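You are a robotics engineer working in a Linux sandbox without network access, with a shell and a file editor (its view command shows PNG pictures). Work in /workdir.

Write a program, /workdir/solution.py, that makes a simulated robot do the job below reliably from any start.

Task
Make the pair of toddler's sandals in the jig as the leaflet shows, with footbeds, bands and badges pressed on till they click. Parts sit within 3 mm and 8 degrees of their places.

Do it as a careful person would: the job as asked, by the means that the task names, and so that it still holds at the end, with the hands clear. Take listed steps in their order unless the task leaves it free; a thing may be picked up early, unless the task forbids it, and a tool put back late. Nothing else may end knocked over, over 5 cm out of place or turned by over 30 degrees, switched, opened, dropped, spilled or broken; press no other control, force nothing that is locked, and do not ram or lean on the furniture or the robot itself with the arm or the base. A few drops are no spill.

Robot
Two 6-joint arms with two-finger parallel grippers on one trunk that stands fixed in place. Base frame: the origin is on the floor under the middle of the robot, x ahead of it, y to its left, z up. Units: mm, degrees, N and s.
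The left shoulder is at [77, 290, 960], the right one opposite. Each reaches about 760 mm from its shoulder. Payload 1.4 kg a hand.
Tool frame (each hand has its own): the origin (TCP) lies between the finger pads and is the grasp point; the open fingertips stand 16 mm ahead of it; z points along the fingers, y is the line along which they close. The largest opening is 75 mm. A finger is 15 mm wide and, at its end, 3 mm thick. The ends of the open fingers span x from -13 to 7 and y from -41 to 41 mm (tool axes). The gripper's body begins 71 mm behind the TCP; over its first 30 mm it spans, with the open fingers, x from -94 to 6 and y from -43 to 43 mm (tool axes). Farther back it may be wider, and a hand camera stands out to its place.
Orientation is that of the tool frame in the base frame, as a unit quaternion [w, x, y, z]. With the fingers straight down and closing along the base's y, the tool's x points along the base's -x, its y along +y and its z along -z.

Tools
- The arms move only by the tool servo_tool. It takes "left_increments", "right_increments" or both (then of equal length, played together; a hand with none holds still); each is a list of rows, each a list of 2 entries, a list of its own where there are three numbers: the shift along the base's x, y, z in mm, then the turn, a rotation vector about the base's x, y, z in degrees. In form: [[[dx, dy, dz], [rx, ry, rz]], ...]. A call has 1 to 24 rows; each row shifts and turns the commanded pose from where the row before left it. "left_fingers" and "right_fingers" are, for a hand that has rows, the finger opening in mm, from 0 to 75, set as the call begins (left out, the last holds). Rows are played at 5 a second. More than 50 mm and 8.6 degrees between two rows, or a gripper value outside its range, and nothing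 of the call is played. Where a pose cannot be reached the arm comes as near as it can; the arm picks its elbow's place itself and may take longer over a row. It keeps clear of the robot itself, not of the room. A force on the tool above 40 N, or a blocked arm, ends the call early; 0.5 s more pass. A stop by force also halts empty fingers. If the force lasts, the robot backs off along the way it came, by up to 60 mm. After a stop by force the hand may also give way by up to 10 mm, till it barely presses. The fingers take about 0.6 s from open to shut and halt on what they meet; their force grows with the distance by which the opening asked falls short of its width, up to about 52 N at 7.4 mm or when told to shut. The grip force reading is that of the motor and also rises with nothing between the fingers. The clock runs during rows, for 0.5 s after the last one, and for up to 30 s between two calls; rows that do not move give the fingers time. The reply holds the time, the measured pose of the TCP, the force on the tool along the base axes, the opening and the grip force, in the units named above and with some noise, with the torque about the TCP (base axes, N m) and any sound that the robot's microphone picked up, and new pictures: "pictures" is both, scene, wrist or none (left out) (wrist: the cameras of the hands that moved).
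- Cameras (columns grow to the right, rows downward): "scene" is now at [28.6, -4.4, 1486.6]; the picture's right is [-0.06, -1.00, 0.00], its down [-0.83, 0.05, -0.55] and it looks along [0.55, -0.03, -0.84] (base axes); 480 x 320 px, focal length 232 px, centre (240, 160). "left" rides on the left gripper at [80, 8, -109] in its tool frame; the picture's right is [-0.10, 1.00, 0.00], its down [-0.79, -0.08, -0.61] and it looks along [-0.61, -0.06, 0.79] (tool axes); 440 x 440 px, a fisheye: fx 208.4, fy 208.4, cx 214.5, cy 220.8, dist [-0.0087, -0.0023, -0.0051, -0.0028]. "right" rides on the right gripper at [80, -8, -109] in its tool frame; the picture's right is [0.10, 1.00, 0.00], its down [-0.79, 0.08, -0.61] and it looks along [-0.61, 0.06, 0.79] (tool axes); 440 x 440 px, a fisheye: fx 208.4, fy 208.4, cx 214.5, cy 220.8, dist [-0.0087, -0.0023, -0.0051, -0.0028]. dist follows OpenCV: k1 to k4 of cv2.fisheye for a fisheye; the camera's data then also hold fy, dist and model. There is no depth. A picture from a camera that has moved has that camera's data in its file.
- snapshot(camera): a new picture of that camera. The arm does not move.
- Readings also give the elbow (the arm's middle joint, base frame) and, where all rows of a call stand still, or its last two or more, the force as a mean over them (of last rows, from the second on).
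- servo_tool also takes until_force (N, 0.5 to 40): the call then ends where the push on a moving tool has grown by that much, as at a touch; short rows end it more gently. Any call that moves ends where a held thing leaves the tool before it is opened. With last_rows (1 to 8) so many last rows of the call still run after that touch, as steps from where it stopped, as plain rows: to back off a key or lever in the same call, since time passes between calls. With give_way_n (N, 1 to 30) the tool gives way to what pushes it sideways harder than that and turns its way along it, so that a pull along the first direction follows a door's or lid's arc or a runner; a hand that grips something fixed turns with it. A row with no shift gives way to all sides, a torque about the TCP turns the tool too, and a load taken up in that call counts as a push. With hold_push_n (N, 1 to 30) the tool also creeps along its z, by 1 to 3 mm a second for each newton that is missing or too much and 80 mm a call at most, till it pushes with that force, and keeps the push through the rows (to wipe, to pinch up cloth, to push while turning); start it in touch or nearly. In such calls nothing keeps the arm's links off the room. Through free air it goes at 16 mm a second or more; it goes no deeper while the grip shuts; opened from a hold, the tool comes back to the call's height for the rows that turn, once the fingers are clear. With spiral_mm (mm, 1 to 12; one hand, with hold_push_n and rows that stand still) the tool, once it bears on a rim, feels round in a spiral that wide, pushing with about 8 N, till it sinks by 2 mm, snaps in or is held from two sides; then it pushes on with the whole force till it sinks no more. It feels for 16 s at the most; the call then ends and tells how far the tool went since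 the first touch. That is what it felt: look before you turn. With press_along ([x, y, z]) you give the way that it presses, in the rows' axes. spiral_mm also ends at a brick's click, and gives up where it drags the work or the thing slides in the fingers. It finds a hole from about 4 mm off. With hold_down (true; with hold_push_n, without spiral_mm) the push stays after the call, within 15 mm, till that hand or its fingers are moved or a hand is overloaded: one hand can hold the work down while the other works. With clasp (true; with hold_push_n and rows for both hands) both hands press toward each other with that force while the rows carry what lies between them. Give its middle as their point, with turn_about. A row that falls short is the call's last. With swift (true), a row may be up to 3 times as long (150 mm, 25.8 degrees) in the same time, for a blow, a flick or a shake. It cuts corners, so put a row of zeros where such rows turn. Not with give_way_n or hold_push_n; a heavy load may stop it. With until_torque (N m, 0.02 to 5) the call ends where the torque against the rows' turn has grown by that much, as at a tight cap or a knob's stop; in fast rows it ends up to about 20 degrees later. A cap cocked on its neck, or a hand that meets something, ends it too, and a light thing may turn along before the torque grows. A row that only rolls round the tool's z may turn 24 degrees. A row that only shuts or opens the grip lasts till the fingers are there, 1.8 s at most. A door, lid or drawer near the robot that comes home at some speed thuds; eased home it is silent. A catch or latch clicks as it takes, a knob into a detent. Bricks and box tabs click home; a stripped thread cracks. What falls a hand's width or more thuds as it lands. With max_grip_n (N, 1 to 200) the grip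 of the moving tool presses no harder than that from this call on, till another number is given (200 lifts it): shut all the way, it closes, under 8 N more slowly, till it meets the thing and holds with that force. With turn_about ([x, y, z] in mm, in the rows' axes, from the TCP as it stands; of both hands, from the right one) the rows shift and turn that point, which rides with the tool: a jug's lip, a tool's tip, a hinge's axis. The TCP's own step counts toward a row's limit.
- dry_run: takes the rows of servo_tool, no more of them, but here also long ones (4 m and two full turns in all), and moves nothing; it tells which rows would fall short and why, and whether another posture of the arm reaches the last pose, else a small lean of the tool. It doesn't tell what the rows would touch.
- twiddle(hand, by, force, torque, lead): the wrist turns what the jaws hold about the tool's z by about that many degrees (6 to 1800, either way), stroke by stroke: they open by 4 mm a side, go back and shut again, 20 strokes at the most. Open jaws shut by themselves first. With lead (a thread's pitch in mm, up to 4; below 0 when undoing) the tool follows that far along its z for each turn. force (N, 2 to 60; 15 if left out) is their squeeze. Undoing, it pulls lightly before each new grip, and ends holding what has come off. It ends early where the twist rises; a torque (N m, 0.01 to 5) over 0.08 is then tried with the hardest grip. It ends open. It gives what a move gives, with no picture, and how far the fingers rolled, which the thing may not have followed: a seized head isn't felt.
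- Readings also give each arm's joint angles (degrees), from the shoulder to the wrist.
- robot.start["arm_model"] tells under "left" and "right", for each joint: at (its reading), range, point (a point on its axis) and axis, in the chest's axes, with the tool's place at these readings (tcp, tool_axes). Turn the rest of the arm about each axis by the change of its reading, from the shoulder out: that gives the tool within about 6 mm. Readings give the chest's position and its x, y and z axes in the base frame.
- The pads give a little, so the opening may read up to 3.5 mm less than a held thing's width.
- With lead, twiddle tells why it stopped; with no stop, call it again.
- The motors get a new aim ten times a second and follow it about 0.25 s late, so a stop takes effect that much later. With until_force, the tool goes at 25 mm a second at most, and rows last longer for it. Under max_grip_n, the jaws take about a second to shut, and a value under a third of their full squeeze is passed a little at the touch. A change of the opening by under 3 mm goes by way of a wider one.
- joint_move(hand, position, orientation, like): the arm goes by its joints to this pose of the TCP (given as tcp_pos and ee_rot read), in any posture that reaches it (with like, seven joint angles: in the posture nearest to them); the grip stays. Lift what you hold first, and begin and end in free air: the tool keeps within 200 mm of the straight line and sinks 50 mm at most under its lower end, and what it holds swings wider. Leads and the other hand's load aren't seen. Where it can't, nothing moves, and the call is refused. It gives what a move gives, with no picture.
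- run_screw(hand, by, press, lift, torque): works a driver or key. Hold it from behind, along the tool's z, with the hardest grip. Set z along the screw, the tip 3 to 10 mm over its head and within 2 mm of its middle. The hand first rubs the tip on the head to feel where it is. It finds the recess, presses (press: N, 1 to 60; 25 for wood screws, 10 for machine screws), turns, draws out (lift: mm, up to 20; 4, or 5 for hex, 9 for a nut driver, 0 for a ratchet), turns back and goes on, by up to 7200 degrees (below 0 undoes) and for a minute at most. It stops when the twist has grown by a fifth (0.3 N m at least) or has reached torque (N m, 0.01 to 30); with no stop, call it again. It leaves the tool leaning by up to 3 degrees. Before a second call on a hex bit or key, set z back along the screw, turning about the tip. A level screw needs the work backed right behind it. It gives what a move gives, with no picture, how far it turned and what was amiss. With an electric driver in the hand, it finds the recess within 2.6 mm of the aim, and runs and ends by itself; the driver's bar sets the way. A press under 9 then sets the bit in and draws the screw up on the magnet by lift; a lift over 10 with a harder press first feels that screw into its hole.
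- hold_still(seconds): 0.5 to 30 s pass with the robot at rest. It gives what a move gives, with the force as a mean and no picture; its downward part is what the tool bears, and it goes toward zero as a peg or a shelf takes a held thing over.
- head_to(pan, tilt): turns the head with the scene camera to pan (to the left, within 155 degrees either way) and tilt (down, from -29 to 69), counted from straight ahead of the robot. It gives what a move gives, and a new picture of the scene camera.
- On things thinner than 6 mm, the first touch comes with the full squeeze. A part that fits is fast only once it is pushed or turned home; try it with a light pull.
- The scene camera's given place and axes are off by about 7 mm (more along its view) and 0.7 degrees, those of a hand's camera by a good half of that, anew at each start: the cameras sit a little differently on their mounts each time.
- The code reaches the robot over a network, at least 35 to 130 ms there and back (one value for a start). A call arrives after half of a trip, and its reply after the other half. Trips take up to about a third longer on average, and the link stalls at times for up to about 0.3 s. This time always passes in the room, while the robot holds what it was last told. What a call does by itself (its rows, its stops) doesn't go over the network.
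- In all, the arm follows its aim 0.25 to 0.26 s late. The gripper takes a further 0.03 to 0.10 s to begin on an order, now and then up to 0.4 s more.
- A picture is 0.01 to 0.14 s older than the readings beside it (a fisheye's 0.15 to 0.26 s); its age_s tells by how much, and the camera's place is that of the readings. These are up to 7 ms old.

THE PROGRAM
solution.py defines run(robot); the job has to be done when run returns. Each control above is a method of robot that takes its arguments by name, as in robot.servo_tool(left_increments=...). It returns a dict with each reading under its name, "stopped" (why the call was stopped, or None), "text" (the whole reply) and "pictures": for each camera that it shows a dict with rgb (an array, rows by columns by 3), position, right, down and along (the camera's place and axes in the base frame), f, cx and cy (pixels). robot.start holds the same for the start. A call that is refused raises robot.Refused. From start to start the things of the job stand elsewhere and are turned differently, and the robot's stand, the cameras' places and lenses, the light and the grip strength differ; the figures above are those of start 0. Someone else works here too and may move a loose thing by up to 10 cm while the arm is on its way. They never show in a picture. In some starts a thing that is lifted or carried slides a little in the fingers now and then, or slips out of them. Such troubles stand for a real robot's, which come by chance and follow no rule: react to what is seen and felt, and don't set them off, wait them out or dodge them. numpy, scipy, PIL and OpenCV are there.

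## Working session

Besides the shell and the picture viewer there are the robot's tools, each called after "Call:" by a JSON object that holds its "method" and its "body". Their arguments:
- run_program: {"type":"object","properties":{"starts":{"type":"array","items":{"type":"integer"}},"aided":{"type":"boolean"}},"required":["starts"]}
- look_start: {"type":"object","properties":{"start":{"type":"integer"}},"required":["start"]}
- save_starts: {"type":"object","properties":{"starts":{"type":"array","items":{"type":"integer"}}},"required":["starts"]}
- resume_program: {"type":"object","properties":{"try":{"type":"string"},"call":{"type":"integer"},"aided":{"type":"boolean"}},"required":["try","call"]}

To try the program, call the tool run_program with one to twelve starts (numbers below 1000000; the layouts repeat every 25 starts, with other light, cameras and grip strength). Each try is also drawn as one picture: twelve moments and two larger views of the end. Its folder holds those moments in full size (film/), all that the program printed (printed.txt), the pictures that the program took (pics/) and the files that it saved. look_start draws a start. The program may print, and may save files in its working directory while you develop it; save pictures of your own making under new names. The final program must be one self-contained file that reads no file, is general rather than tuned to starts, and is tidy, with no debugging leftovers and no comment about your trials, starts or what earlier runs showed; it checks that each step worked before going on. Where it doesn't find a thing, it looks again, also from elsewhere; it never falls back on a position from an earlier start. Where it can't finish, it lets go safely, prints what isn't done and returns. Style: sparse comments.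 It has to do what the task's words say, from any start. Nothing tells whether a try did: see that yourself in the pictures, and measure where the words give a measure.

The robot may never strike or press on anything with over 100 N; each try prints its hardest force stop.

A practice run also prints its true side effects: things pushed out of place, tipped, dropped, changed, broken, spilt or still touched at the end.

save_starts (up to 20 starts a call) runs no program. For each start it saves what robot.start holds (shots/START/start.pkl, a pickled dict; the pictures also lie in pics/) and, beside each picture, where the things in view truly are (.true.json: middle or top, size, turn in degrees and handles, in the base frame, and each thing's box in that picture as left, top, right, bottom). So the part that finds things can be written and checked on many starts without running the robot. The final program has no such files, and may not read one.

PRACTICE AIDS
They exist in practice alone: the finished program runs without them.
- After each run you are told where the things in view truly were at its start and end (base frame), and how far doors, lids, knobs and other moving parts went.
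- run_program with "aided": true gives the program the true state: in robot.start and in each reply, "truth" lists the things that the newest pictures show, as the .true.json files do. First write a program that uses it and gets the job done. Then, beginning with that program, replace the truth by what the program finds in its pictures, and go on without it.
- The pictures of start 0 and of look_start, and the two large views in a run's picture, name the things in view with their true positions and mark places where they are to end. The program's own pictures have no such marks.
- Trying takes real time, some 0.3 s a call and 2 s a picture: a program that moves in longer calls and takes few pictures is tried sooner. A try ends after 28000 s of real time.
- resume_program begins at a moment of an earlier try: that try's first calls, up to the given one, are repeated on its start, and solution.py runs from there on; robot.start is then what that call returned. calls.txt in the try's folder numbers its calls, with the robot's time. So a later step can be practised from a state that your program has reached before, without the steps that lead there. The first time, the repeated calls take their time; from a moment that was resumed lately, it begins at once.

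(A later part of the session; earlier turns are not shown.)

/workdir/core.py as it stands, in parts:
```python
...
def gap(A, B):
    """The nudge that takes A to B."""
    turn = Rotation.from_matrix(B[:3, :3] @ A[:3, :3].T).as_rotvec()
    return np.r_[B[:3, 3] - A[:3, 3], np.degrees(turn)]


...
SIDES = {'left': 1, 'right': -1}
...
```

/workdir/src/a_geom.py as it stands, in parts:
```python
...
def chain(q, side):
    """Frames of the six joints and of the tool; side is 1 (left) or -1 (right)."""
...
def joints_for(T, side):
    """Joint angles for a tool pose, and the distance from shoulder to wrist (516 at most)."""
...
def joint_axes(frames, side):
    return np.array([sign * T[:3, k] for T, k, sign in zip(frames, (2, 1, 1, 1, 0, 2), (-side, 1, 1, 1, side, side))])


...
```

Call:
{"method": "run_program", "body": {"starts": [4]}}

```text
start 4: the program ran to its end; ended at 220 s after 213 calls; force stops 0; side effects: none; picture: runs/008_start4/film.png
truly, at the start (base frame, mm): left sandal sole middle [496.0, 248.0, 752.0], turned -89.0 degrees; heel cushion middle [488.0, 502.0, 748.0], turned 16.0 degrees; squeaker middle [438.0, 518.0, 748.0], turned -66.0 degrees; light module middle [604.0, 354.0, 748.0], turned 117.0 degrees; right sandal sole middle [421.0, -128.0, 752.0], turned -95.0 degrees; heel cushion middle [585.0, -405.0, 748.0], turned -98.0 degrees; squeaker middle [624.0, -341.0, 748.0], turned -93.0 degrees; light module middle [339.0, -208.0, 748.0], turned 179.0 degrees; left sandal footbed middle [484.0, 373.0, 747.0], turned -92.0 degrees; orange low sandal band middle [338.0, 287.0, 763.0], turned 158.0 degrees; teal high sandal band middle [305.0, 419.0, 769.0], turned -136.0 degrees; yellow star badge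 middle [315.0, 19.0, 759.0], turned -90.0 degrees; right sandal footbed middle [508.0, -241.0, 747.0], turned -93.0 degrees; teal low sandal band middle [329.0, -349.0, 763.0], turned 6.0 degrees; orange high sandal band middle [509.0, -409.0, 769.0], turned -47.0 degrees; purple flower badge middle [315.0, 80.0, 759.0], turned -90.0 degrees
truly, at the end (base frame, mm): left sandal sole middle [496.0, 248.0, 752.0], turned -89.0 degrees; heel cushion middle [488.0, 502.0, 748.0], turned 16.0 degrees; light module middle [604.0, 354.0, 748.0], turned 117.0 degrees; right sandal sole middle [421.0, -128.0, 752.0], turned -95.0 degrees; heel cushion middle [585.0, -405.0, 748.0], turned -98.0 degrees; squeaker middle [624.0, -341.0, 748.0], turned -93.0 degrees; left sandal footbed middle [484.0, 373.0, 747.0], turned -92.0 degrees; orange low sandal band middle [338.0, 287.0, 763.0], turned 158.0 degrees; teal high sandal band middle [305.0, 419.0, 769.0], turned -136.0 degrees; right sandal footbed middle [508.0, -241.0, 747.0], turned -93.0 degrees; teal low sandal band middle [329.0, -349.0, 763.0], turned 6.0 degrees; orange high sandal band middle [509.0, -409.0, 769.0], turned -47.0 degrees; leaflet middle [753.0, 25.0, 873.0], turned -85.0 degrees
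 0.39  1.55] innov [-0.11  0.19 -0.01] [1.   1.   0.99]
right 6 aim [486.4  38.2 843.9] lag [3.1 2.  3.5] true-read [ 9.45 -2.1  -4.24 -1.14  0.45  1.64] innov [ 0.46 -0.37 -0.91] [1.   1.   0.98]
right 7 aim [486.4  37.2 843.9] lag [3.1 1.  3.5] true-read [ 9.42 -2.09 -4.18 -1.14  0.45  1.63] innov [ 0.3  -0.28  0.14] [1.   1.   0.98]
right 8 aim [486.4  36.2 843.9] lag [2.3 0.4 3.7] true-read [ 8.8  -1.56 -4.14 -1.22  0.53  1.71] innov [-0.55  0.61  0.23] [1.   1.   0.99]
right 9 aim [486.4  35.2 843.9] lag [3.  1.  2.7] true-read [ 8.32 -0.87 -4.26 -1.23  0.53  1.72] innov [-0.49  0.67 -0.44] [1.   1.   0.99]
right 10 aim [486.4  34.2 843.9] lag [2.9 1.  2.9] true-read [ 7.96 -0.44 -4.16 -1.22  0.5   1.8 ] innov [-0.35  0.5   0.07] [1. 1. 1.]
right 11 aim [487.4  34.2 843.9] lag [ 0.1 -0.5 -0.7] true-read [ 8.3  -0.39 -3.16 -1.22  0.38  1.7 ] innov [0.15 0.4  0.9 ] [1. 1. 1.]
right 12 aim [488.4  34.2 843.9] lag [-0.2 -1.2 -1.1] true-read [ 8.17 -0.36 -3.12 -1.17  0.34  1.7 ] innov [ 0.08 -0.04  0.36] [1. 1. 1.]
right 13 aim [489.4  34.2 843.9] lag [ 0.5 -0.5 -0.8] true-read [ 8.25 -0.32 -3.16 -1.21  0.37  1.75] innov [-0.04  0.06 -0.32] [1. 1. 1.]
right 14 aim [490.4  34.2 843.9] lag [ 1.5 -0.4 -0.7] true-read [ 8.32 -0.25 -3.13 -1.22  0.36  1.75] innov [ 0.25 -0.13  0.02] [1. 1. 1.]
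right 15 aim [491.4  34.2 843.9] lag [ 1.2 -1.  -1. ] true-read [ 8.03 -0.14 -3.25 -1.19  0.33  1.74] innov [-0.26 -0.06 -0.15] [1. 1. 1.]
right 16 aim [487.53  35.39 846.48] lag [2.23 0.49 1.48] true-read [ 9.75 -2.34 -3.64 -1.2   0.46  1.46] innov [ 1.73 -1.86 -0.37] [1. 1. 1.]
right 17 aim [489.62  31.83 842.51] lag [ 2.32 -0.07  1.61] true-read [ 7.9  -0.26 -4.   -1.27  0.55  1.76] innov [-1.61  1.95 -0.31] [1.   1.   0.99]
right 18 aim [488.31  28.32 852.95] lag [ 0.91 -0.48  2.65] true-read [ 7.9  -0.12 -4.1  -1.25  0.49  1.81] innov [ 0.06  0.36 -0.13] [1.   1.   0.97]
right 19 aim [486.83  29.31 851.39] lag [2.93 0.81 2.89] true-read [ 9.01 -1.68 -4.2  -1.26  0.48  1.64] innov [ 1.17 -1.5  -0.32] [1.   1.   0.98]
right 20 aim [491.58  33.27 855.19] lag [2.78 0.27 0.59] true-read [ 9.5  -2.07 -3.31 -1.21  0.33  1.54] innov [ 0.56 -0.62  0.72] [1.   1.   0.99]
right 21 aim [484.97  33.43 859.3 ] lag [3.37 2.43 4.  ] true-read [ 9.83 -2.62 -3.98 -1.18  0.49  1.49] innov [ 0.28  0.07 -0.65] [1.   1.   0.97]
   # 212 right hand out of reach, approached as far as the arm can: row 1 (row 1: the arm can't take that pose from this posture; short by 17.0 mm and 0.0 degrees)
```

```bash
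cd /workdir && cut -c1-175 runs/008_start4/printed.txt | sed 's/  */ /g' | head -60; cat > t8.py <<'E'
from dbg import *
D=pickle.load(open('runs/008_start4/D.pkl','rb'))
for name,s in SIDES.items():
  for lean in (15,38):
    E=[d for d in D if d[0]==name and d[1]==lean];q0=None
    print(name,lean)
    for d in E:
        q=joints_for(d[3],s)[0];qa=joints_for(d[2],s)[0];qt=joints_for(d[4],s)[0]
        if q0 is None:q0=q;e0=qt-q
        F=chain(q,s);A=joint_axes(F,s);P=np.array([T[:3,3] for T in F]);f=np.array(d[5][name+'_force']);m=np.array(d[5][name+'_torque'])
        tau=-(np.cross(A,P[6]-P[:6])@f/1000+A@m)
        if name=='right':print((q-q0)[:4],'lag',(qa-q)[:4],'tau',tau[:4],'e',(qt-q-e0))
E
python3 t8.py
```

```text
[[ 1. 0. 0. 499.86]
 [ 0. 1. 0. 50.96]
 [ 0. 0. 1. 740. ]
 [ 0. 0. 0. 1. ]]
left [19.41 -2.2 1.01 0.18 -0.31 -0.44] [-0.59 -0.37 0.55 2.12 0.12 2.49] [0. 0.04 0.04 0.47 0.51 0. ] [ 0.53 0.19 -1.71 0.38 -0.21 -0.18]
left 0 aim [500.15 43.62 819.28] lag [ 1.55 1.12 -1.72] true-read [10.7 7.88 -5.16 1.14 2.56 2.68] innov [ 1.34 0.55 -0.73] [1. 1. 1.]
left 1 aim [500.15 44.62 819.28] lag [ 1.55 0.72 -0.32] true-read [ 9.78 7.03 -5.38 1.24 2.48 2.68] innov [-1.05 -1.15 -0.29] [1. 1. 1.]
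left 2 aim [500.15 45.62 819.28] lag [1.65 0.82 0.28] true-read [ 9.48 6.37 -5.63 1.19 2.52 2.56] innov [-0.18 -0.5 -0.3 ] [1. 1. 1.]
left 3 aim [500.15 46.62 819.28] lag [2.75 0.82 1.58] true-read [ 9.37 6.26 -5.85 1.21 2.66 2.56] innov [ 0.08 0.17 -0.29] [1. 1. 1.]
left 4 aim [500.15 47.62 819.28] lag [2.65 0.42 2.18] true-read [ 9.31 6.24 -5.91 1.28 2.58 2.58] innov [-0.19 -0.29 -0.14] [1. 1. 1.]
left 5 aim [500.15 48.62 819.28] lag [ 2.75 -0.08 1.58] true-read [ 9.29 5.95 -5.99 1.31 2.6 2.52] innov [-0.1 -0.47 -0.13] [1. 1. 1.]
left 6 aim [500.15 47.62 819.28] lag [2.15 0.02 0.98] true-read [ 9.63 6.51 -5.58 1.22 2.63 2.54] innov [0.35 0.55 0.43] [1. 0.99 0.99]
left 7 aim [500.15 46.62 819.28] lag [1.85 0.42 0.48] true-read [10.13 7.49 -5.27 1.22 2.47 2.67] innov [0.46 0.92 0.31] [1. 1. 1.]
left 8 aim [500.15 45.62 819.28] lag [ 0.95 0.92 -0.82] true-read [10.7 8.14 -5.25 1.16 2.57 2.81] innov [0.64 0.74 0.09] [1. 1. 1.]
left 9 aim [500.15 44.62 819.28] lag [ 0.55 0.92 -0.92] true-read [10.79 8.4 -5.18 1.26 2.51 2.78] innov [-0.03 0.05 0.08] [0.99 1. 1. ]
left 10 aim [500.15 43.62 819.28] lag [ 0.05 1.12 -1.02] true-read [10.76 8.54 -5.03 1.2 2.6 2.83] innov [0.01 0.18 0.17] [1. 1. 0.99]
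left 11 aim [501.15 43.62 819.28] lag [-0.05 1.12 -1.52] true-read [10.5 7.99 -5.26 1.22 2.56 2.73] innov [-0.26 -0.55 -0.23] [1. 1. 1.]
left 12 aim [502.15 43.62 819.28] lag [ 0.95 1.22 -1.52] true-read [10.54 8.04 -5.24 1.21 2.55 2.73] innov [0.19 0.3 0.01] [1. 1. 1.]
left 13 aim [503.15 43.62 819.28] lag [ 0.85 1.32 -1.92] true-read [10.43 7.61 -5.25 1.19 2.55 2.74] innov [-0.09 -0.39 -0.01] [1. 1. 0.99]
left 14 aim [504.15 43.62 819.28] lag [ 0.45 1.52 -1.42] true-read [10.03 7.26 -5.1 1.24 2.59 2.63] innov [-0.4 -0.38 0.14] [1. 1. 0.99]
left 15 aim [505.15 43.62 819.28] lag [ 0.75 1.42 -0.62] true-read [10.02 6.77 -5.4 1.25 2.6 2.63] innov [ 0.01 -0.47 -0.3 ] [1. 1. 1.]
left 16 aim [505.53 43.22 823.12] lag [ 0.43 1.92 -0.28] true-read [10.29 7.14 -5.29 1.24 2.57 2.64] innov [0.32 0.49 0.11] [1. 1. 0.99]
left 17 aim [505.84 41.61 825.29] lag [1.14 1.51 0.19] true-read [10.67 8.35 -5.14 1.26 2.53 2.76] innov [0.33 1.17 0.12] [1. 1. 0.99]
left 18 aim [509.76 44.45 821.07] lag [ 1.36 1.85 -0.63] true-read [ 9.33 6.04 -5.26 1.13 2.56 2.54] innov [-1.03 -1.85 -0.15] [0.99 0.99 1. ]
left 19 aim [505.96 42.58 821.32] lag [2.36 0.88 2.92] true-read [10.35 8.71 -6.01 1.22 2.63 2.75] innov [ 0.86 2.33 -0.97] [1. 1. 0.99]
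left 20 aim [498.99 41.93 813.84] lag [2.29 1.73 2.94] true-read [10.55 8.92 -6.35 1.23 2.65 2.78] innov [ 0.3 0.47 -0.64] [1. 0.99 1. ]
left 21 aim [496.79 40.29 811.94] lag [1.29 0.79 2.24] true-read [10.38 9.09 -6.18 1.17 2.63 2.8 ] innov [-0.49 -0.37 0.13] [1. 1. 0.98]
left 0 aim [499.85 42.58 822.97] lag [ 1.35 -1.32 -1.83] true-read [10.51 8.05 -8.64 0.38 2.41 2.19] innov [-0.05 -1.83 0.3 ] [0.95 0.81 0.8 ]
left 1 aim [499.85 43.58 822.97] lag [ 1.35 -0.32 -1.63] true-read [10.36 8.09 -8.6 0.4 2.42 2.21] innov [-0.01 0.26 0.03] [0.95 0.8 0.76]
left 2 aim [499.85 44.58 822.97] lag [ 1.55 -0.02 -0.43] true-read [10.41 7.63 -8.78 0.36 2.39 2.17] innov [ 0.19 -0.24 -0.22] [0.94 0.82 0.74]
left 3 aim [499.85 45.58 822.97] lag [ 1.25 0.28 -0.43] true-read [ 9.99 7.07 -8.93 0.32 2.43 2.09] innov [-0.3 -0.39 -0.18] [0.93 0.82 0.73]
left 4 aim [499.85 46.58 822.97] lag [1.35 0.08 0.27] true-read [ 9.52 6.8 -9.12 0.36 2.39 2.02] innov [-0.42 -0.32 -0.23] [0.94 0.83 0.76]
left 5 aim [499.85 47.58 822.97] lag [ 2.25 -0.12 1.17] true-read [ 9.73 6.76 -9.29 0.39 2.51 1.99] innov [ 0.38 0.29 -0.24] [0.96 0.81 0.73]
left 6 aim [499.85 46.58 822.97] lag [1.55 0.28 0.27] true-read [10.04 7.63 -9.21 0.34 2.51 2.15] innov [0.24 0.74 0.1 ] [0.95 0.82 0.76]
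left 7 aim [499.85 45.58 822.97] lag [ 1.25 -0.12 -0.33] true-read [10.45 7.67 -9. 0.39 2.49 2.18] innov [ 0.22 -0.3 0.22] [0.95 0.82 0.75]
left 8 aim [499.85 44.58 822.97] lag [ 1.35 0.28 -0.63] true-read [10.93 8.86 -8.89 0.37 2.4 2.35] innov [0.5 1.19 0.11] [0.95 0.81 0.77]
left 9 aim [499.85 43.58 822.97] lag [ 0.95 0.78 -1.53] true-read [11.09 8.9 -8.93 0.43 2.53 2.27] innov [0.22 0.17 0.01] [0.93 0.8 0.75]
left 10 aim [499.85 42.58 822.97] lag [ 0.65 0.68 -1.33] true-read [11.21 9.1 -8.81 0.41 2.49 2.26] innov [0.06 0.08 0.11] [0.88 0.79 0.76]
left 11 aim [500.85 42.58 822.97] lag [ 0.45 0.68 -1.63] true-read [10.83 8.55 -8.99 0.36 2.43 2.22] innov [-0.38 -0.58 -0.18] [0.9 0.8 0.78]
left 12 aim [501.85 42.58 822.97] lag [ 0.35 0.98 -1.33] true-read [10.67 8.07 -8.83 0.36 2.4 2.24] innov [-0.09 -0.38 0.16] [0.85 0.78 0.75]
left 13 aim [502.85 42.58 822.97] lag [ 0.25 0.88 -1.53] true-read [10.54 7.53 -8.81 0.37 2.48 2.13] innov [-0.1 -0.51 0.03] [0.85 0.79 0.76]
left 14 aim [503.85 42.58 822.97] lag [ 0.15 0.88 -1.63] true-read [10.2 7.02 -8.6 0.38 2.46 2.07] innov [-0.33 -0.52 0.22] [0.84 0.78 0.76]
left 15 aim [504.85 42.58 822.97] lag [ 0.95 1.08 -0.93] true-read [ 9.9 7.21 -8.69 0.31 2.48 2.14] innov [-0.03 0.6 -0.09] [0.86 0.77 0.76]
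left 16 aim [506.09 45.7 822.2 ] lag [ 0.29 1.3 -1.3 ] true-read [10.09 6.96 -8.82 0.33 2.42 2.19] innov [ 0.26 -0.18 -0.17] [0.88 0.79 0.75]
left 17 aim [510.19 43.71 824.3 ] lag [-0.11 0.81 -1.6 ] true-read [ 9.8 6.81 -9.01 0.38 2.44 2.18] innov [-0.41 -0.37 -0.11] [0.86 0.8 0.77]
left 18 aim [512.9 43.99 819.84] lag [-0.2 0.09 -1.26] true-read [ 9.68 6.61 -8.86 0.34 2.53 2.13] innov [-0.07 -0.23 0.07] [0.82 0.77 0.77]
left 19 aim [510.13 42.62 821.17] lag [-0.87 0.12 0.67] true-read [10.68 8.71 -9.4 0.4 2.46 2.38] innov [ 0.81 1.61 -0.41] [0.83 0.76 0.74]
left 20 aim [507.1 41.99 820.21] lag [ 0.9 -0.41 2.31] true-read [10.78 9.28 -9.69 0.48 2.45 2.44] innov [ 0.16 0.44 -0.44] [0.89 0.76 0.75]
left 21 aim [508.73 42.63 822.34] lag [0.33 0.83 1.04] true-read [ 9.59 9.2 -11.28 0.49 2.53 2.36] innov [-0.97 0.46 -1.59] [0.89 0.77 0.72]
 # 111 right hand out of reach, approached as far as the arm can: row 16 (row 16: joint 4 at its end (1 is at the shoulder); short by 6.0 mm and 3.0 degrees)
right [12.53 4.21 9.61 0.91 -1.76 0.38] [-0.18 0.54 0.33 0.12 0.06 -1.59] [ 0. 0.03 0.04 -0.01 0.53 0. ] [-3.32 1.46 5.53 0.01 -0.31 -0.02]
right 0 aim [483.17 38.53 812.53] lag [-0.13 -2.57 -3.27] true-read [ 9.53 -2.17 -3.36 -1.24 0.25 1.44] innov [ 2.39 0.01 -0.86] [1. 0.96 1. ]
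right 1 aim [483.17 39.53 812.53] lag [-0.43 -2.37 -2.57] true-read [ 9.8 -2.46 -3.28 -1.24 0.37 1.44] innov [ 0.3 -0.29 0.07] [1. 0.95 0.99]
right 2 aim [483.17 40.53 812.53] lag [-0.83 -1.97 -3.07] true-read [10.03 -2.51 -3.56 -1.24 0.35 1.45] innov [ 0.25 -0.07 -0.29] [1. 0.97 0.98]
right 3 aim [483.17 41.53 812.53] lag [-1.33 -2.27 -3.57] true-read [10.22 -2.74 -3.46 -1.32 0.37 1.37] innov [ 0.23 -0.25 0.08] [1. 0.96 0.99]
right 4 aim [483.17 42.53 812.53] lag [-1.33 -1.37 -3.57] true-read [10.2 -2.74 -3.47 -1.32 0.37 1.37] innov [ 0.01 -0.01 -0.02] [1. 0.96 1. ]
right 5 aim [483.17 43.53 812.53] lag [-1.73 -1.97 -2.97] true-read [10.13 -3.01 -3.66 -1.33 0.4 1.47] innov [-0.06 -0.31 -0.21] [1. 0.98 0.99]
right 6 aim [483.17 42.53 812.53] lag [-0.23 -1.37 -0.17] true-read [ 9.84 -2.7 -4.04 -1.26 0.5 1.53] innov [-0.22 0.28 -0.43] [1. 0.95 1. ]
right 7 aim [483.17 41.53 812.53] lag [ 0.07 -0.87 1.03] true-read [ 9.21 -1.93 -4.36 -1.38 0.44 1.55] innov [-0.57 0.76 -0.35] [1. 0.96 0.98]
right 8 aim [483.17 40.53 812.53] lag [ 0.27 -0.47 0.83] true-read [ 8.51 -1.29 -4.56 -1.34 0.51 1.59] innov [-0.65 0.66 -0.24] [1. 0.96 0.98]
left 15
left 38
right 15
[0. 0. 0. 0.] lag [ -0.69   9.96 -19.45  11.55] tau [ 0.27 -1.02 -1.39 -1.29] e [0. 0. 0. 0. 0. 0.]
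[ 0.07  0.24 -0.31 -0.01] lag [ -0.68   9.99 -19.67  11.82] tau [ 0.13 -0.43 -1.2  -1.44] e [-0.06 -0.16  0.31 -0.07 -0.08 -0.04]
[ 0.09  0.71 -1.35  0.57] lag [ -0.62   9.54 -18.63  11.25] tau [ 0.04 -0.39 -1.02 -1.21] e [-0.08 -0.63  1.35 -0.65 -0.08 -0.08]
[ 0.14  1.36 -2.76  1.24] lag [ -0.59   8.89 -17.22  10.57] tau [-0.03 -0.7  -1.31 -1.45] e [-0.09 -1.33  2.76 -1.29 -0.01 -0.02]
[ 0.15  1.41 -2.85  1.29] lag [ -0.51   8.86 -17.13  10.52] tau [ 0.39 -0.72 -1.07 -1.07] e [-0.09 -1.37  2.85 -1.33 -0.02 -0.02]
[ 0.25  2.44 -4.76  2.19] lag [ -0.53   7.84 -15.22   9.62] tau [ 0.39 -1.   -1.2  -1.09] e [-0.12 -2.29  4.76 -2.32 -0.06 -0.14]
[ 0.26  2.49 -4.27  2.22] lag [ -0.62   7.78 -15.71   9.59] tau [-0.42 -0.05 -0.24 -0.34] e [-0.11 -2.01  4.27 -2.08 -0.16 -0.16]
[ 0.11  2.07 -3.19  1.7 ] lag [ -0.55   8.18 -16.79  10.11] tau [-0.3   0.03  0.57  0.84] e [ 0.04 -1.45  3.19 -1.51  0.01 -0.06]
[ 0.04  1.54 -2.18  1.28] lag [ -0.56   8.71 -17.8   10.53] tau [-0.4   0.65  1.16  1.25] e [ 0.12 -0.93  2.18 -0.98 -0.05 -0.01]
[-0.05  1.15 -1.62  1.09] lag [ -0.56   9.08 -18.36  10.72] tau [0.13 0.6  1.2  1.34] e [ 0.21 -0.69  1.62 -0.71 -0.03  0.02]
[-0.08  0.19  0.3   0.14] lag [ -0.61   9.77 -19.75  11.41] tau [-0.18  0.36  1.12  1.36] e [ 0.21  0.28 -0.3   0.26 -0.04  0.02]
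[-0.12  0.22 -0.33  0.16] lag [ -0.64  10.01 -19.65  11.63] tau [-0.21 -0.6  -0.98 -1.  ] e [ 0.22 -0.13  0.33 -0.07 -0.08 -0.03]
[-0.19  0.94 -1.76  0.7 ] lag [ -0.63   9.31 -18.22  11.07] tau [-0.36 -0.65 -1.36 -1.55] e [ 0.25 -0.87  1.76 -0.85 -0.04  0.04]
[-0.2   2.07 -4.15  1.97] lag [ -0.69   8.2  -15.83   9.76] tau [-0.44 -0.26 -0.97 -1.3 ] e [ 0.22 -2.03  4.15 -2.12 -0.05 -0.1 ]
[-0.36  2.78 -5.42  2.49] lag [ -0.59   7.5  -14.56   9.22] tau [-0.16 -0.75 -1.28 -1.42] e [ 0.22 -2.64  5.42 -2.71 -0.06 -0.11]
[-0.36  3.21 -6.45  3.1 ] lag [ -0.66   7.09 -13.53   8.58] tau [-0.14 -1.11 -1.35 -1.28] e [ 0.21 -3.13  6.45 -3.32 -0.06 -0.12]
[-0.32  1.51 -3.23  2.3 ] lag [ -0.6    8.24 -16.75   9.95] tau [-0.22  0.57  1.2   1.4 ] e [ 0.16 -1.44  3.23 -1.56 -0.01  0.01]
[ -1.02   3.56 -10.3    6.46] lag [-0.51  5.24 -9.69  6.65] tau [-0.28 -0.22 -0.76 -1.1 ] e [ 0.25 -5.01 10.3  -5.28 -0.09 -0.01]
[ -1.01   5.67 -14.74   8.68] lag [-0.57  3.06 -5.24  4.48] tau [ 0.08  0.1  -0.41 -0.82] e [ 0.22 -7.17 14.74 -7.54 -0.18 -0.06]
[ -0.86   5.94 -16.28  10.09] lag [0. 0. 0. 0.] tau [ 0.12 -0.39 -0.55 -0.66] e [ 0.06 -7.9  16.28 -8.38 -0.14 -0.23]
[ -0.83   6.69 -18.06  11.03] lag [0. 0. 0. 0.] tau [-0.31  0.34  0.09 -0.15] e [ 0.03 -8.8  18.06 -9.22 -0.05 -0.03]
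[ -0.61   5.89 -16.45  10.81] lag [ 0.02 -3.51  6.18 -3.22] tau [-0.04  0.16  0.26  0.32] e [-0.13 -7.88 16.45 -8.36 -0.2  -0.15]
right 38
[0. 0. 0. 0.] lag [0. 0. 0. 0.] tau [-0.03 -0.36  0.31  0.86] e [0. 0. 0. 0. 0. 0.]
[ 0.01 -0.18  0.39 -0.21] lag [ 0.08  2.   -4.07  2.09] tau [ 0.53 -0.13  0.24  0.54] e [-0.    0.14 -0.39  0.22 -0.01 -0.  ]
[ 0.1   0.26 -0.44  0.68] lag [ 0.07  2.78 -5.73  2.47] tau [ 0.05 -0.63  0.22  0.94] e [ 0.03 -0.24  0.44 -0.27 -0.06  0.01]
[ 0.24  0.17 -0.11  0.63] lag [ 0.01  2.89 -6.06  2.52] tau [ 0.33 -0.    0.2   0.35] e [ 0.03 -0.12  0.11 -0.17 -0.09 -0.04]
[ 0.22  0.55 -1.39  0.72] lag [ 0.12  2.54 -4.78  2.43] tau [-0.52  0.08 -0.23 -0.49] e [ 0.05 -0.84  1.39 -0.77 -0.05 -0.07]
[ 0.22  0.55 -1.39  0.72] lag [0. 0. 0. 0.] tau [ 0.05 -0.05 -0.39 -0.67] e [ 0.06 -0.84  1.39 -0.78 -0.04 -0.07]
[ 0.19 -1.76  3.98 -1.52] lag [-0.06  1.01 -2.75  0.91] tau [0.45 0.34 0.78 1.02] e [ 0.1   1.88 -3.98  1.89 -0.08 -0.11]
[ 0.19 -1.76  3.98 -1.52] lag [-0.14  0.06 -0.84 -0.07] tau [-0.06  0.2   0.68  0.96] e [ 0.1   1.88 -3.98  1.89 -0.09 -0.1 ]
[ 0.1  -2.21  4.93 -2.2 ] lag [-0.13 -0.28 -0.22 -0.19] tau [-0.31  0.86  1.05  1.03] e [ 0.19  2.34 -4.93  2.5  -0.07 -0.09]
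[ 0.01 -3.64  7.56 -3.41] lag [-0.13  0.46 -1.47  0.31] tau [0.01 0.35 0.86 1.07] e [ 0.28  3.64 -7.56  3.84 -0.05 -0.01]
[-0.08 -4.17  8.65 -3.98] lag [-0.12  0.37 -1.33  0.26] tau [-0.15  0.14  0.94  1.35] e [ 0.34  4.16 -8.65  4.38 -0.04 -0.04]
[-0.23 -3.44  6.46 -3.36] lag [-0.04  0.39 -0.63  0.36] tau [ 0.04 -0.56 -0.98 -1.12] e [ 0.34  2.98 -6.46  3.28  0.02  0.05]
[-0.26 -1.72  2.94 -1.56] lag [-0.07 -0.47  1.19 -0.6 ] tau [ 0.08 -0.14 -0.67 -1.  ] e [ 0.35  1.25 -2.94  1.44  0.01  0.06]
[-0.34 -2.08  3.73 -2.  ] lag [-0.06  0.91 -1.65  0.85] tau [-0.12 -0.14 -0.54 -0.78] e [ 0.35  1.65 -3.73  1.87  0.02  0.01]
[-0.35 -2.18  3.96 -2.12] lag [-0.12  2.38 -4.64  2.36] tau [-0.2  -0.2  -0.58 -0.8 ] e [ 0.36  1.76 -3.96  1.99  0.03  0.01]
[-0.39  0.08 -0.65  0.22] lag [-0.15  2.83 -5.52  2.78] tau [-0.31 -0.31 -0.49 -0.59] e [ 0.39 -0.49  0.65 -0.41  0.03  0.05]
[-0.06 -2.63  4.72 -1.92] lag [-0.11  1.15 -2.62  1.11] tau [-0.03 -0.26 -0.19 -0.11] e [ 0.07  2.19 -4.72  2.39 -0.03  0.03]
[-0.45 -2.97  6.31 -3.07] lag [-0.16 -0.08 -0.17 -0.31] tau [-0.28 -0.18  0.48  0.91] e [ 0.37  3.01 -6.31  3.27 -0.02  0.03]
[-0.7  -4.55  7.33 -2.79] lag [-0.12 -0.16 -0.27  0.13] tau [-0.12  0.17  0.75  1.06] e [ 0.39  3.53 -7.33  3.7  -0.01 -0.01]
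[-0.51 -5.64  9.86 -3.79] lag [-0.14  0.27 -1.14  0.15] tau [0.35 0.88 1.41 1.5 ] e [ 0.19  4.78 -9.86  4.97  0.01 -0.04]
[-0.47 -0.71 -1.31  1.63] lag [-0.15  2.4  -4.86  2.58] tau [-0.54 -0.31 -0.42 -0.48] e [ 0.14 -0.78  1.31 -0.77  0.04 -0.  ]
[-0.13 -4.94  6.92 -1.51] lag [-0.04  2.45 -5.75  2.64] tau [0.33 0.63 1.04 1.16] e [ 0.03  3.33 -6.92  3.45 -0.07 -0.03]
```

```bash
cd /workdir && cat > t8.py <<'E'
from dbg import *
from scipy.optimize import least_squares
D=pickle.load(open('runs/008_start4/D.pkl','rb'))
L=pickle.load(open('runs/008_start4/log.pkl','rb'))
for name,lean in (('left',15),('left',38),('right',15),('right',38)):
    s=SIDES[name]
    E=[d for d in D if d[0]==name and d[1]==lean];Q=[];TA=[];ER=[];JJ=[]
    for d in E:
        q=np.array(d[5][name+'_joint angles'])[[0,1,3,4,5,6]];qi=joints_for(d[3],s)[0];q[0]=qi[0]
        if name=='left':q=qi
        F=chain(q,s);A=joint_axes(F,s);P=np.array([T[:3,3] for T in F]);f=np.array(d[5][name+'_force']);m=np.array(d[5][name+'_torque'])
        tau=-(np.cross(A,P[6]-P[:6])@f/1000+A@m);J=np.r_[np.cross(A,P[6]-P[:6]).T/57.3,A.T]
        Q.append(q);TA.append(tau);ER.append(gap(d[3],d[4]));JJ.append(J)
    Q,TA,ER,JJ=map(np.array,(Q,TA,ER,JJ));W=np.array([1,1,1,3,3,3])
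    def play(b,s0):
        S=[s0*b]
        for dq in np.diff(Q,axis=0):S.append(np.clip(S[-1]-dq,-b,b))
        return np.array(S)
    def res(x):
        S=play(abs(x[:6]),np.tanh(x[6:12]))+x[12:18]*TA
        r=ER-np.einsum('nij,nj->ni',JJ,S);r=r-r.mean(0);return np.r_[(r*W).ravel(),x[:6]*1,x[6:12]*.05,x[12:]*1]
    o=min((least_squares(res,np.r_[[.15]+[b]*5,np.zeros(12)]) for b in (.01,.05,.1)),key=lambda o:o.cost)
    print(name,lean,'raw',ER.std(0),'res',(o.fun[:-18].reshape(-1,6)/W).std(0),'b',abs(o.x[:6]),'c',o.x[12:])
    if name=='left' and lean==15:
        for q,t,e,J in zip(Q,TA,ER,JJ):print(q-Q[0],t[:4],np.linalg.solve(J,e-ER[0]))
E
python3 t8.py
```

```text
left 15 raw [0.52 0.97 0.38 0.04 0.05 0.1 ] res [0.13 0.16 0.16 0.03 0.03 0.02] b [0.18 0.01 0.04 0.   0.04 0.05] c [ 0.03 -0.02  0.1  -0.05 -0.02  0.06]
[0. 0. 0. 0. 0. 0.] [ 0.05  0.52  0.13 -0.15] [-0. -0. -0.  0.  0.  0.]
[-0.18  0.13  0.06  0.01 -0.16 -0.14] [-0.16  0.73  0.82  0.47] [ 0.18 -0.1   0.24 -0.14  0.16  0.13]
[-0.23  0.07  0.3  -0.12 -0.06 -0.09] [-0.11 -0.    0.09  0.09] [ 0.24 -0.06  0.23 -0.16  0.08  0.09]
[-0.25 -0.08  0.86 -0.38 -0.02 -0.11] [-0.23  0.4   1.18  1.03] [ 0.24  0.09 -0.02  0.06  0.04  0.11]
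[-0.42 -0.1   1.04 -0.45 -0.1  -0.14] [-0.27  0.57  1.31  1.08] [ 0.28  0.04  0.08 -0.02  0.15  0.15]
[-0.57 -0.38  1.42 -0.56 -0.12 -0.17] [0.06 0.63 1.41 1.16] [ 0.31  0.13 -0.05  0.07  0.15  0.12]
[-0.45 -0.35  1.25 -0.6   0.01 -0.09] [ 0.15 -1.02 -0.83 -0.32] [ 0.21  0.08 -0.06  0.1   0.05  0.06]
[-0.36 -0.17  0.8  -0.39 -0.08 -0.1 ] [ 0.49 -0.78 -1.16 -0.83] [ 0.11 -0.11  0.24 -0.15  0.13  0.07]
[-0.24 -0.24  0.67 -0.55  0.   -0.13] [-0.07 -0.88 -0.92 -0.5 ] [-0.02 -0.    0.02  0.02  0.04  0.1 ]
[-0.2  -0.07  0.33 -0.44 -0.09 -0.08] [ 0.23 -0.63 -1.38 -1.16] [-0.01 -0.03  0.05  0.    0.14  0.05]
[-0.08  0.11 -0.01 -0.36 -0.02 -0.1 ] [-0.26 -0.19 -0.96 -0.92] [-0.06 -0.01 -0.02  0.11  0.05  0.08]
[-0.15  0.34 -0.56 -0.05 -0.02 -0.05] [ 0.   -0.55 -1.39 -1.17] [ 0.02 -0.01  0.03  0.02  0.08  0.05]
[-0.14  0.36 -0.59 -0.03 -0.02 -0.04] [ 0.01 -0.41 -1.01 -0.84] [ 0.02 -0.02  0.05  0.01  0.08  0.04]
[-0.19  0.62 -1.17  0.28 -0.03 -0.09] [ 0.32 -0.62 -1.42 -1.19] [ 0.06 -0.    0.02  0.01  0.08  0.1 ]
[-0.26  1.03 -1.81  0.52 -0.03 -0.04] [ 0.48 -0.25 -0.96 -0.89] [ 0.12  0.02 -0.06  0.13  0.08  0.05]
[-0.31  1.23 -2.02  0.51 -0.05 -0.08] [-0.58 -0.3  -1.07 -1.01] [ 0.17  0.12 -0.18  0.17  0.1   0.1 ]
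[-0.26  1.35 -3.05  1.42 -0.03 -0.04] [-0.2  -0.65 -1.29 -1.07] [ 0.12  0.08 -0.13  0.11  0.09  0.05]
[-0.13  1.47 -3.68  2.04 -0.07 -0.02] [-0.06 -1.01 -1.49 -1.08] [-0.01 -0.03  0.06  0.02  0.13  0.04]
[-0.53  2.36 -4.57  2.13  0.07 -0.08] [-0.09 -0.47 -1.29 -1.17] [ 0.25 -0.07  0.16 -0.07  0.02  0.11]
[-0.19  2.23 -3.63  1.97  0.05 -0.04] [-0.05  0.25  0.84  0.78] [-0.05 -0.04  0.27 -0.12  0.03  0.  ]
[ 0.36  1.2   0.04 -0.62  0.18  0.38] [-0.09  0.56  1.3   1.09] [-0.08  0.04  0.2  -0.11  0.03  0.01]
[ 0.5   1.1   0.51 -0.97  0.21  0.51] [-0.05  0.54  1.49  1.29] [-0.1  -0.09  0.4  -0.23 -0.01  0.02]
left 38 raw [0.49 0.87 0.55 0.04 0.05 0.11] res [0.26 0.1  0.36 0.03 0.04 0.05] b [0.15 0.1  0.03 0.   0.05 0.09] c [-0.02 -0.04  0.04 -0.02  0.08 -0.03]
right 15 raw [0.82 1.05 0.46 0.06 0.08 0.13] res [0.14 0.15 0.18 0.05 0.06 0.06] b [0.16 0.05 0.07 0.03 0.   0.05] c [-0.02 -0.05  0.11 -0.04  0.06 -0.1 ]
right 38 raw [0.78 1.07 0.51 0.05 0.07 0.13] res [0.16 0.17 0.13 0.05 0.04 0.05] b [0.15 0.07 0.07 0.01 0.   0.02] c [-0.02 -0.04  0.07 -0.    0.08  0.11]
```

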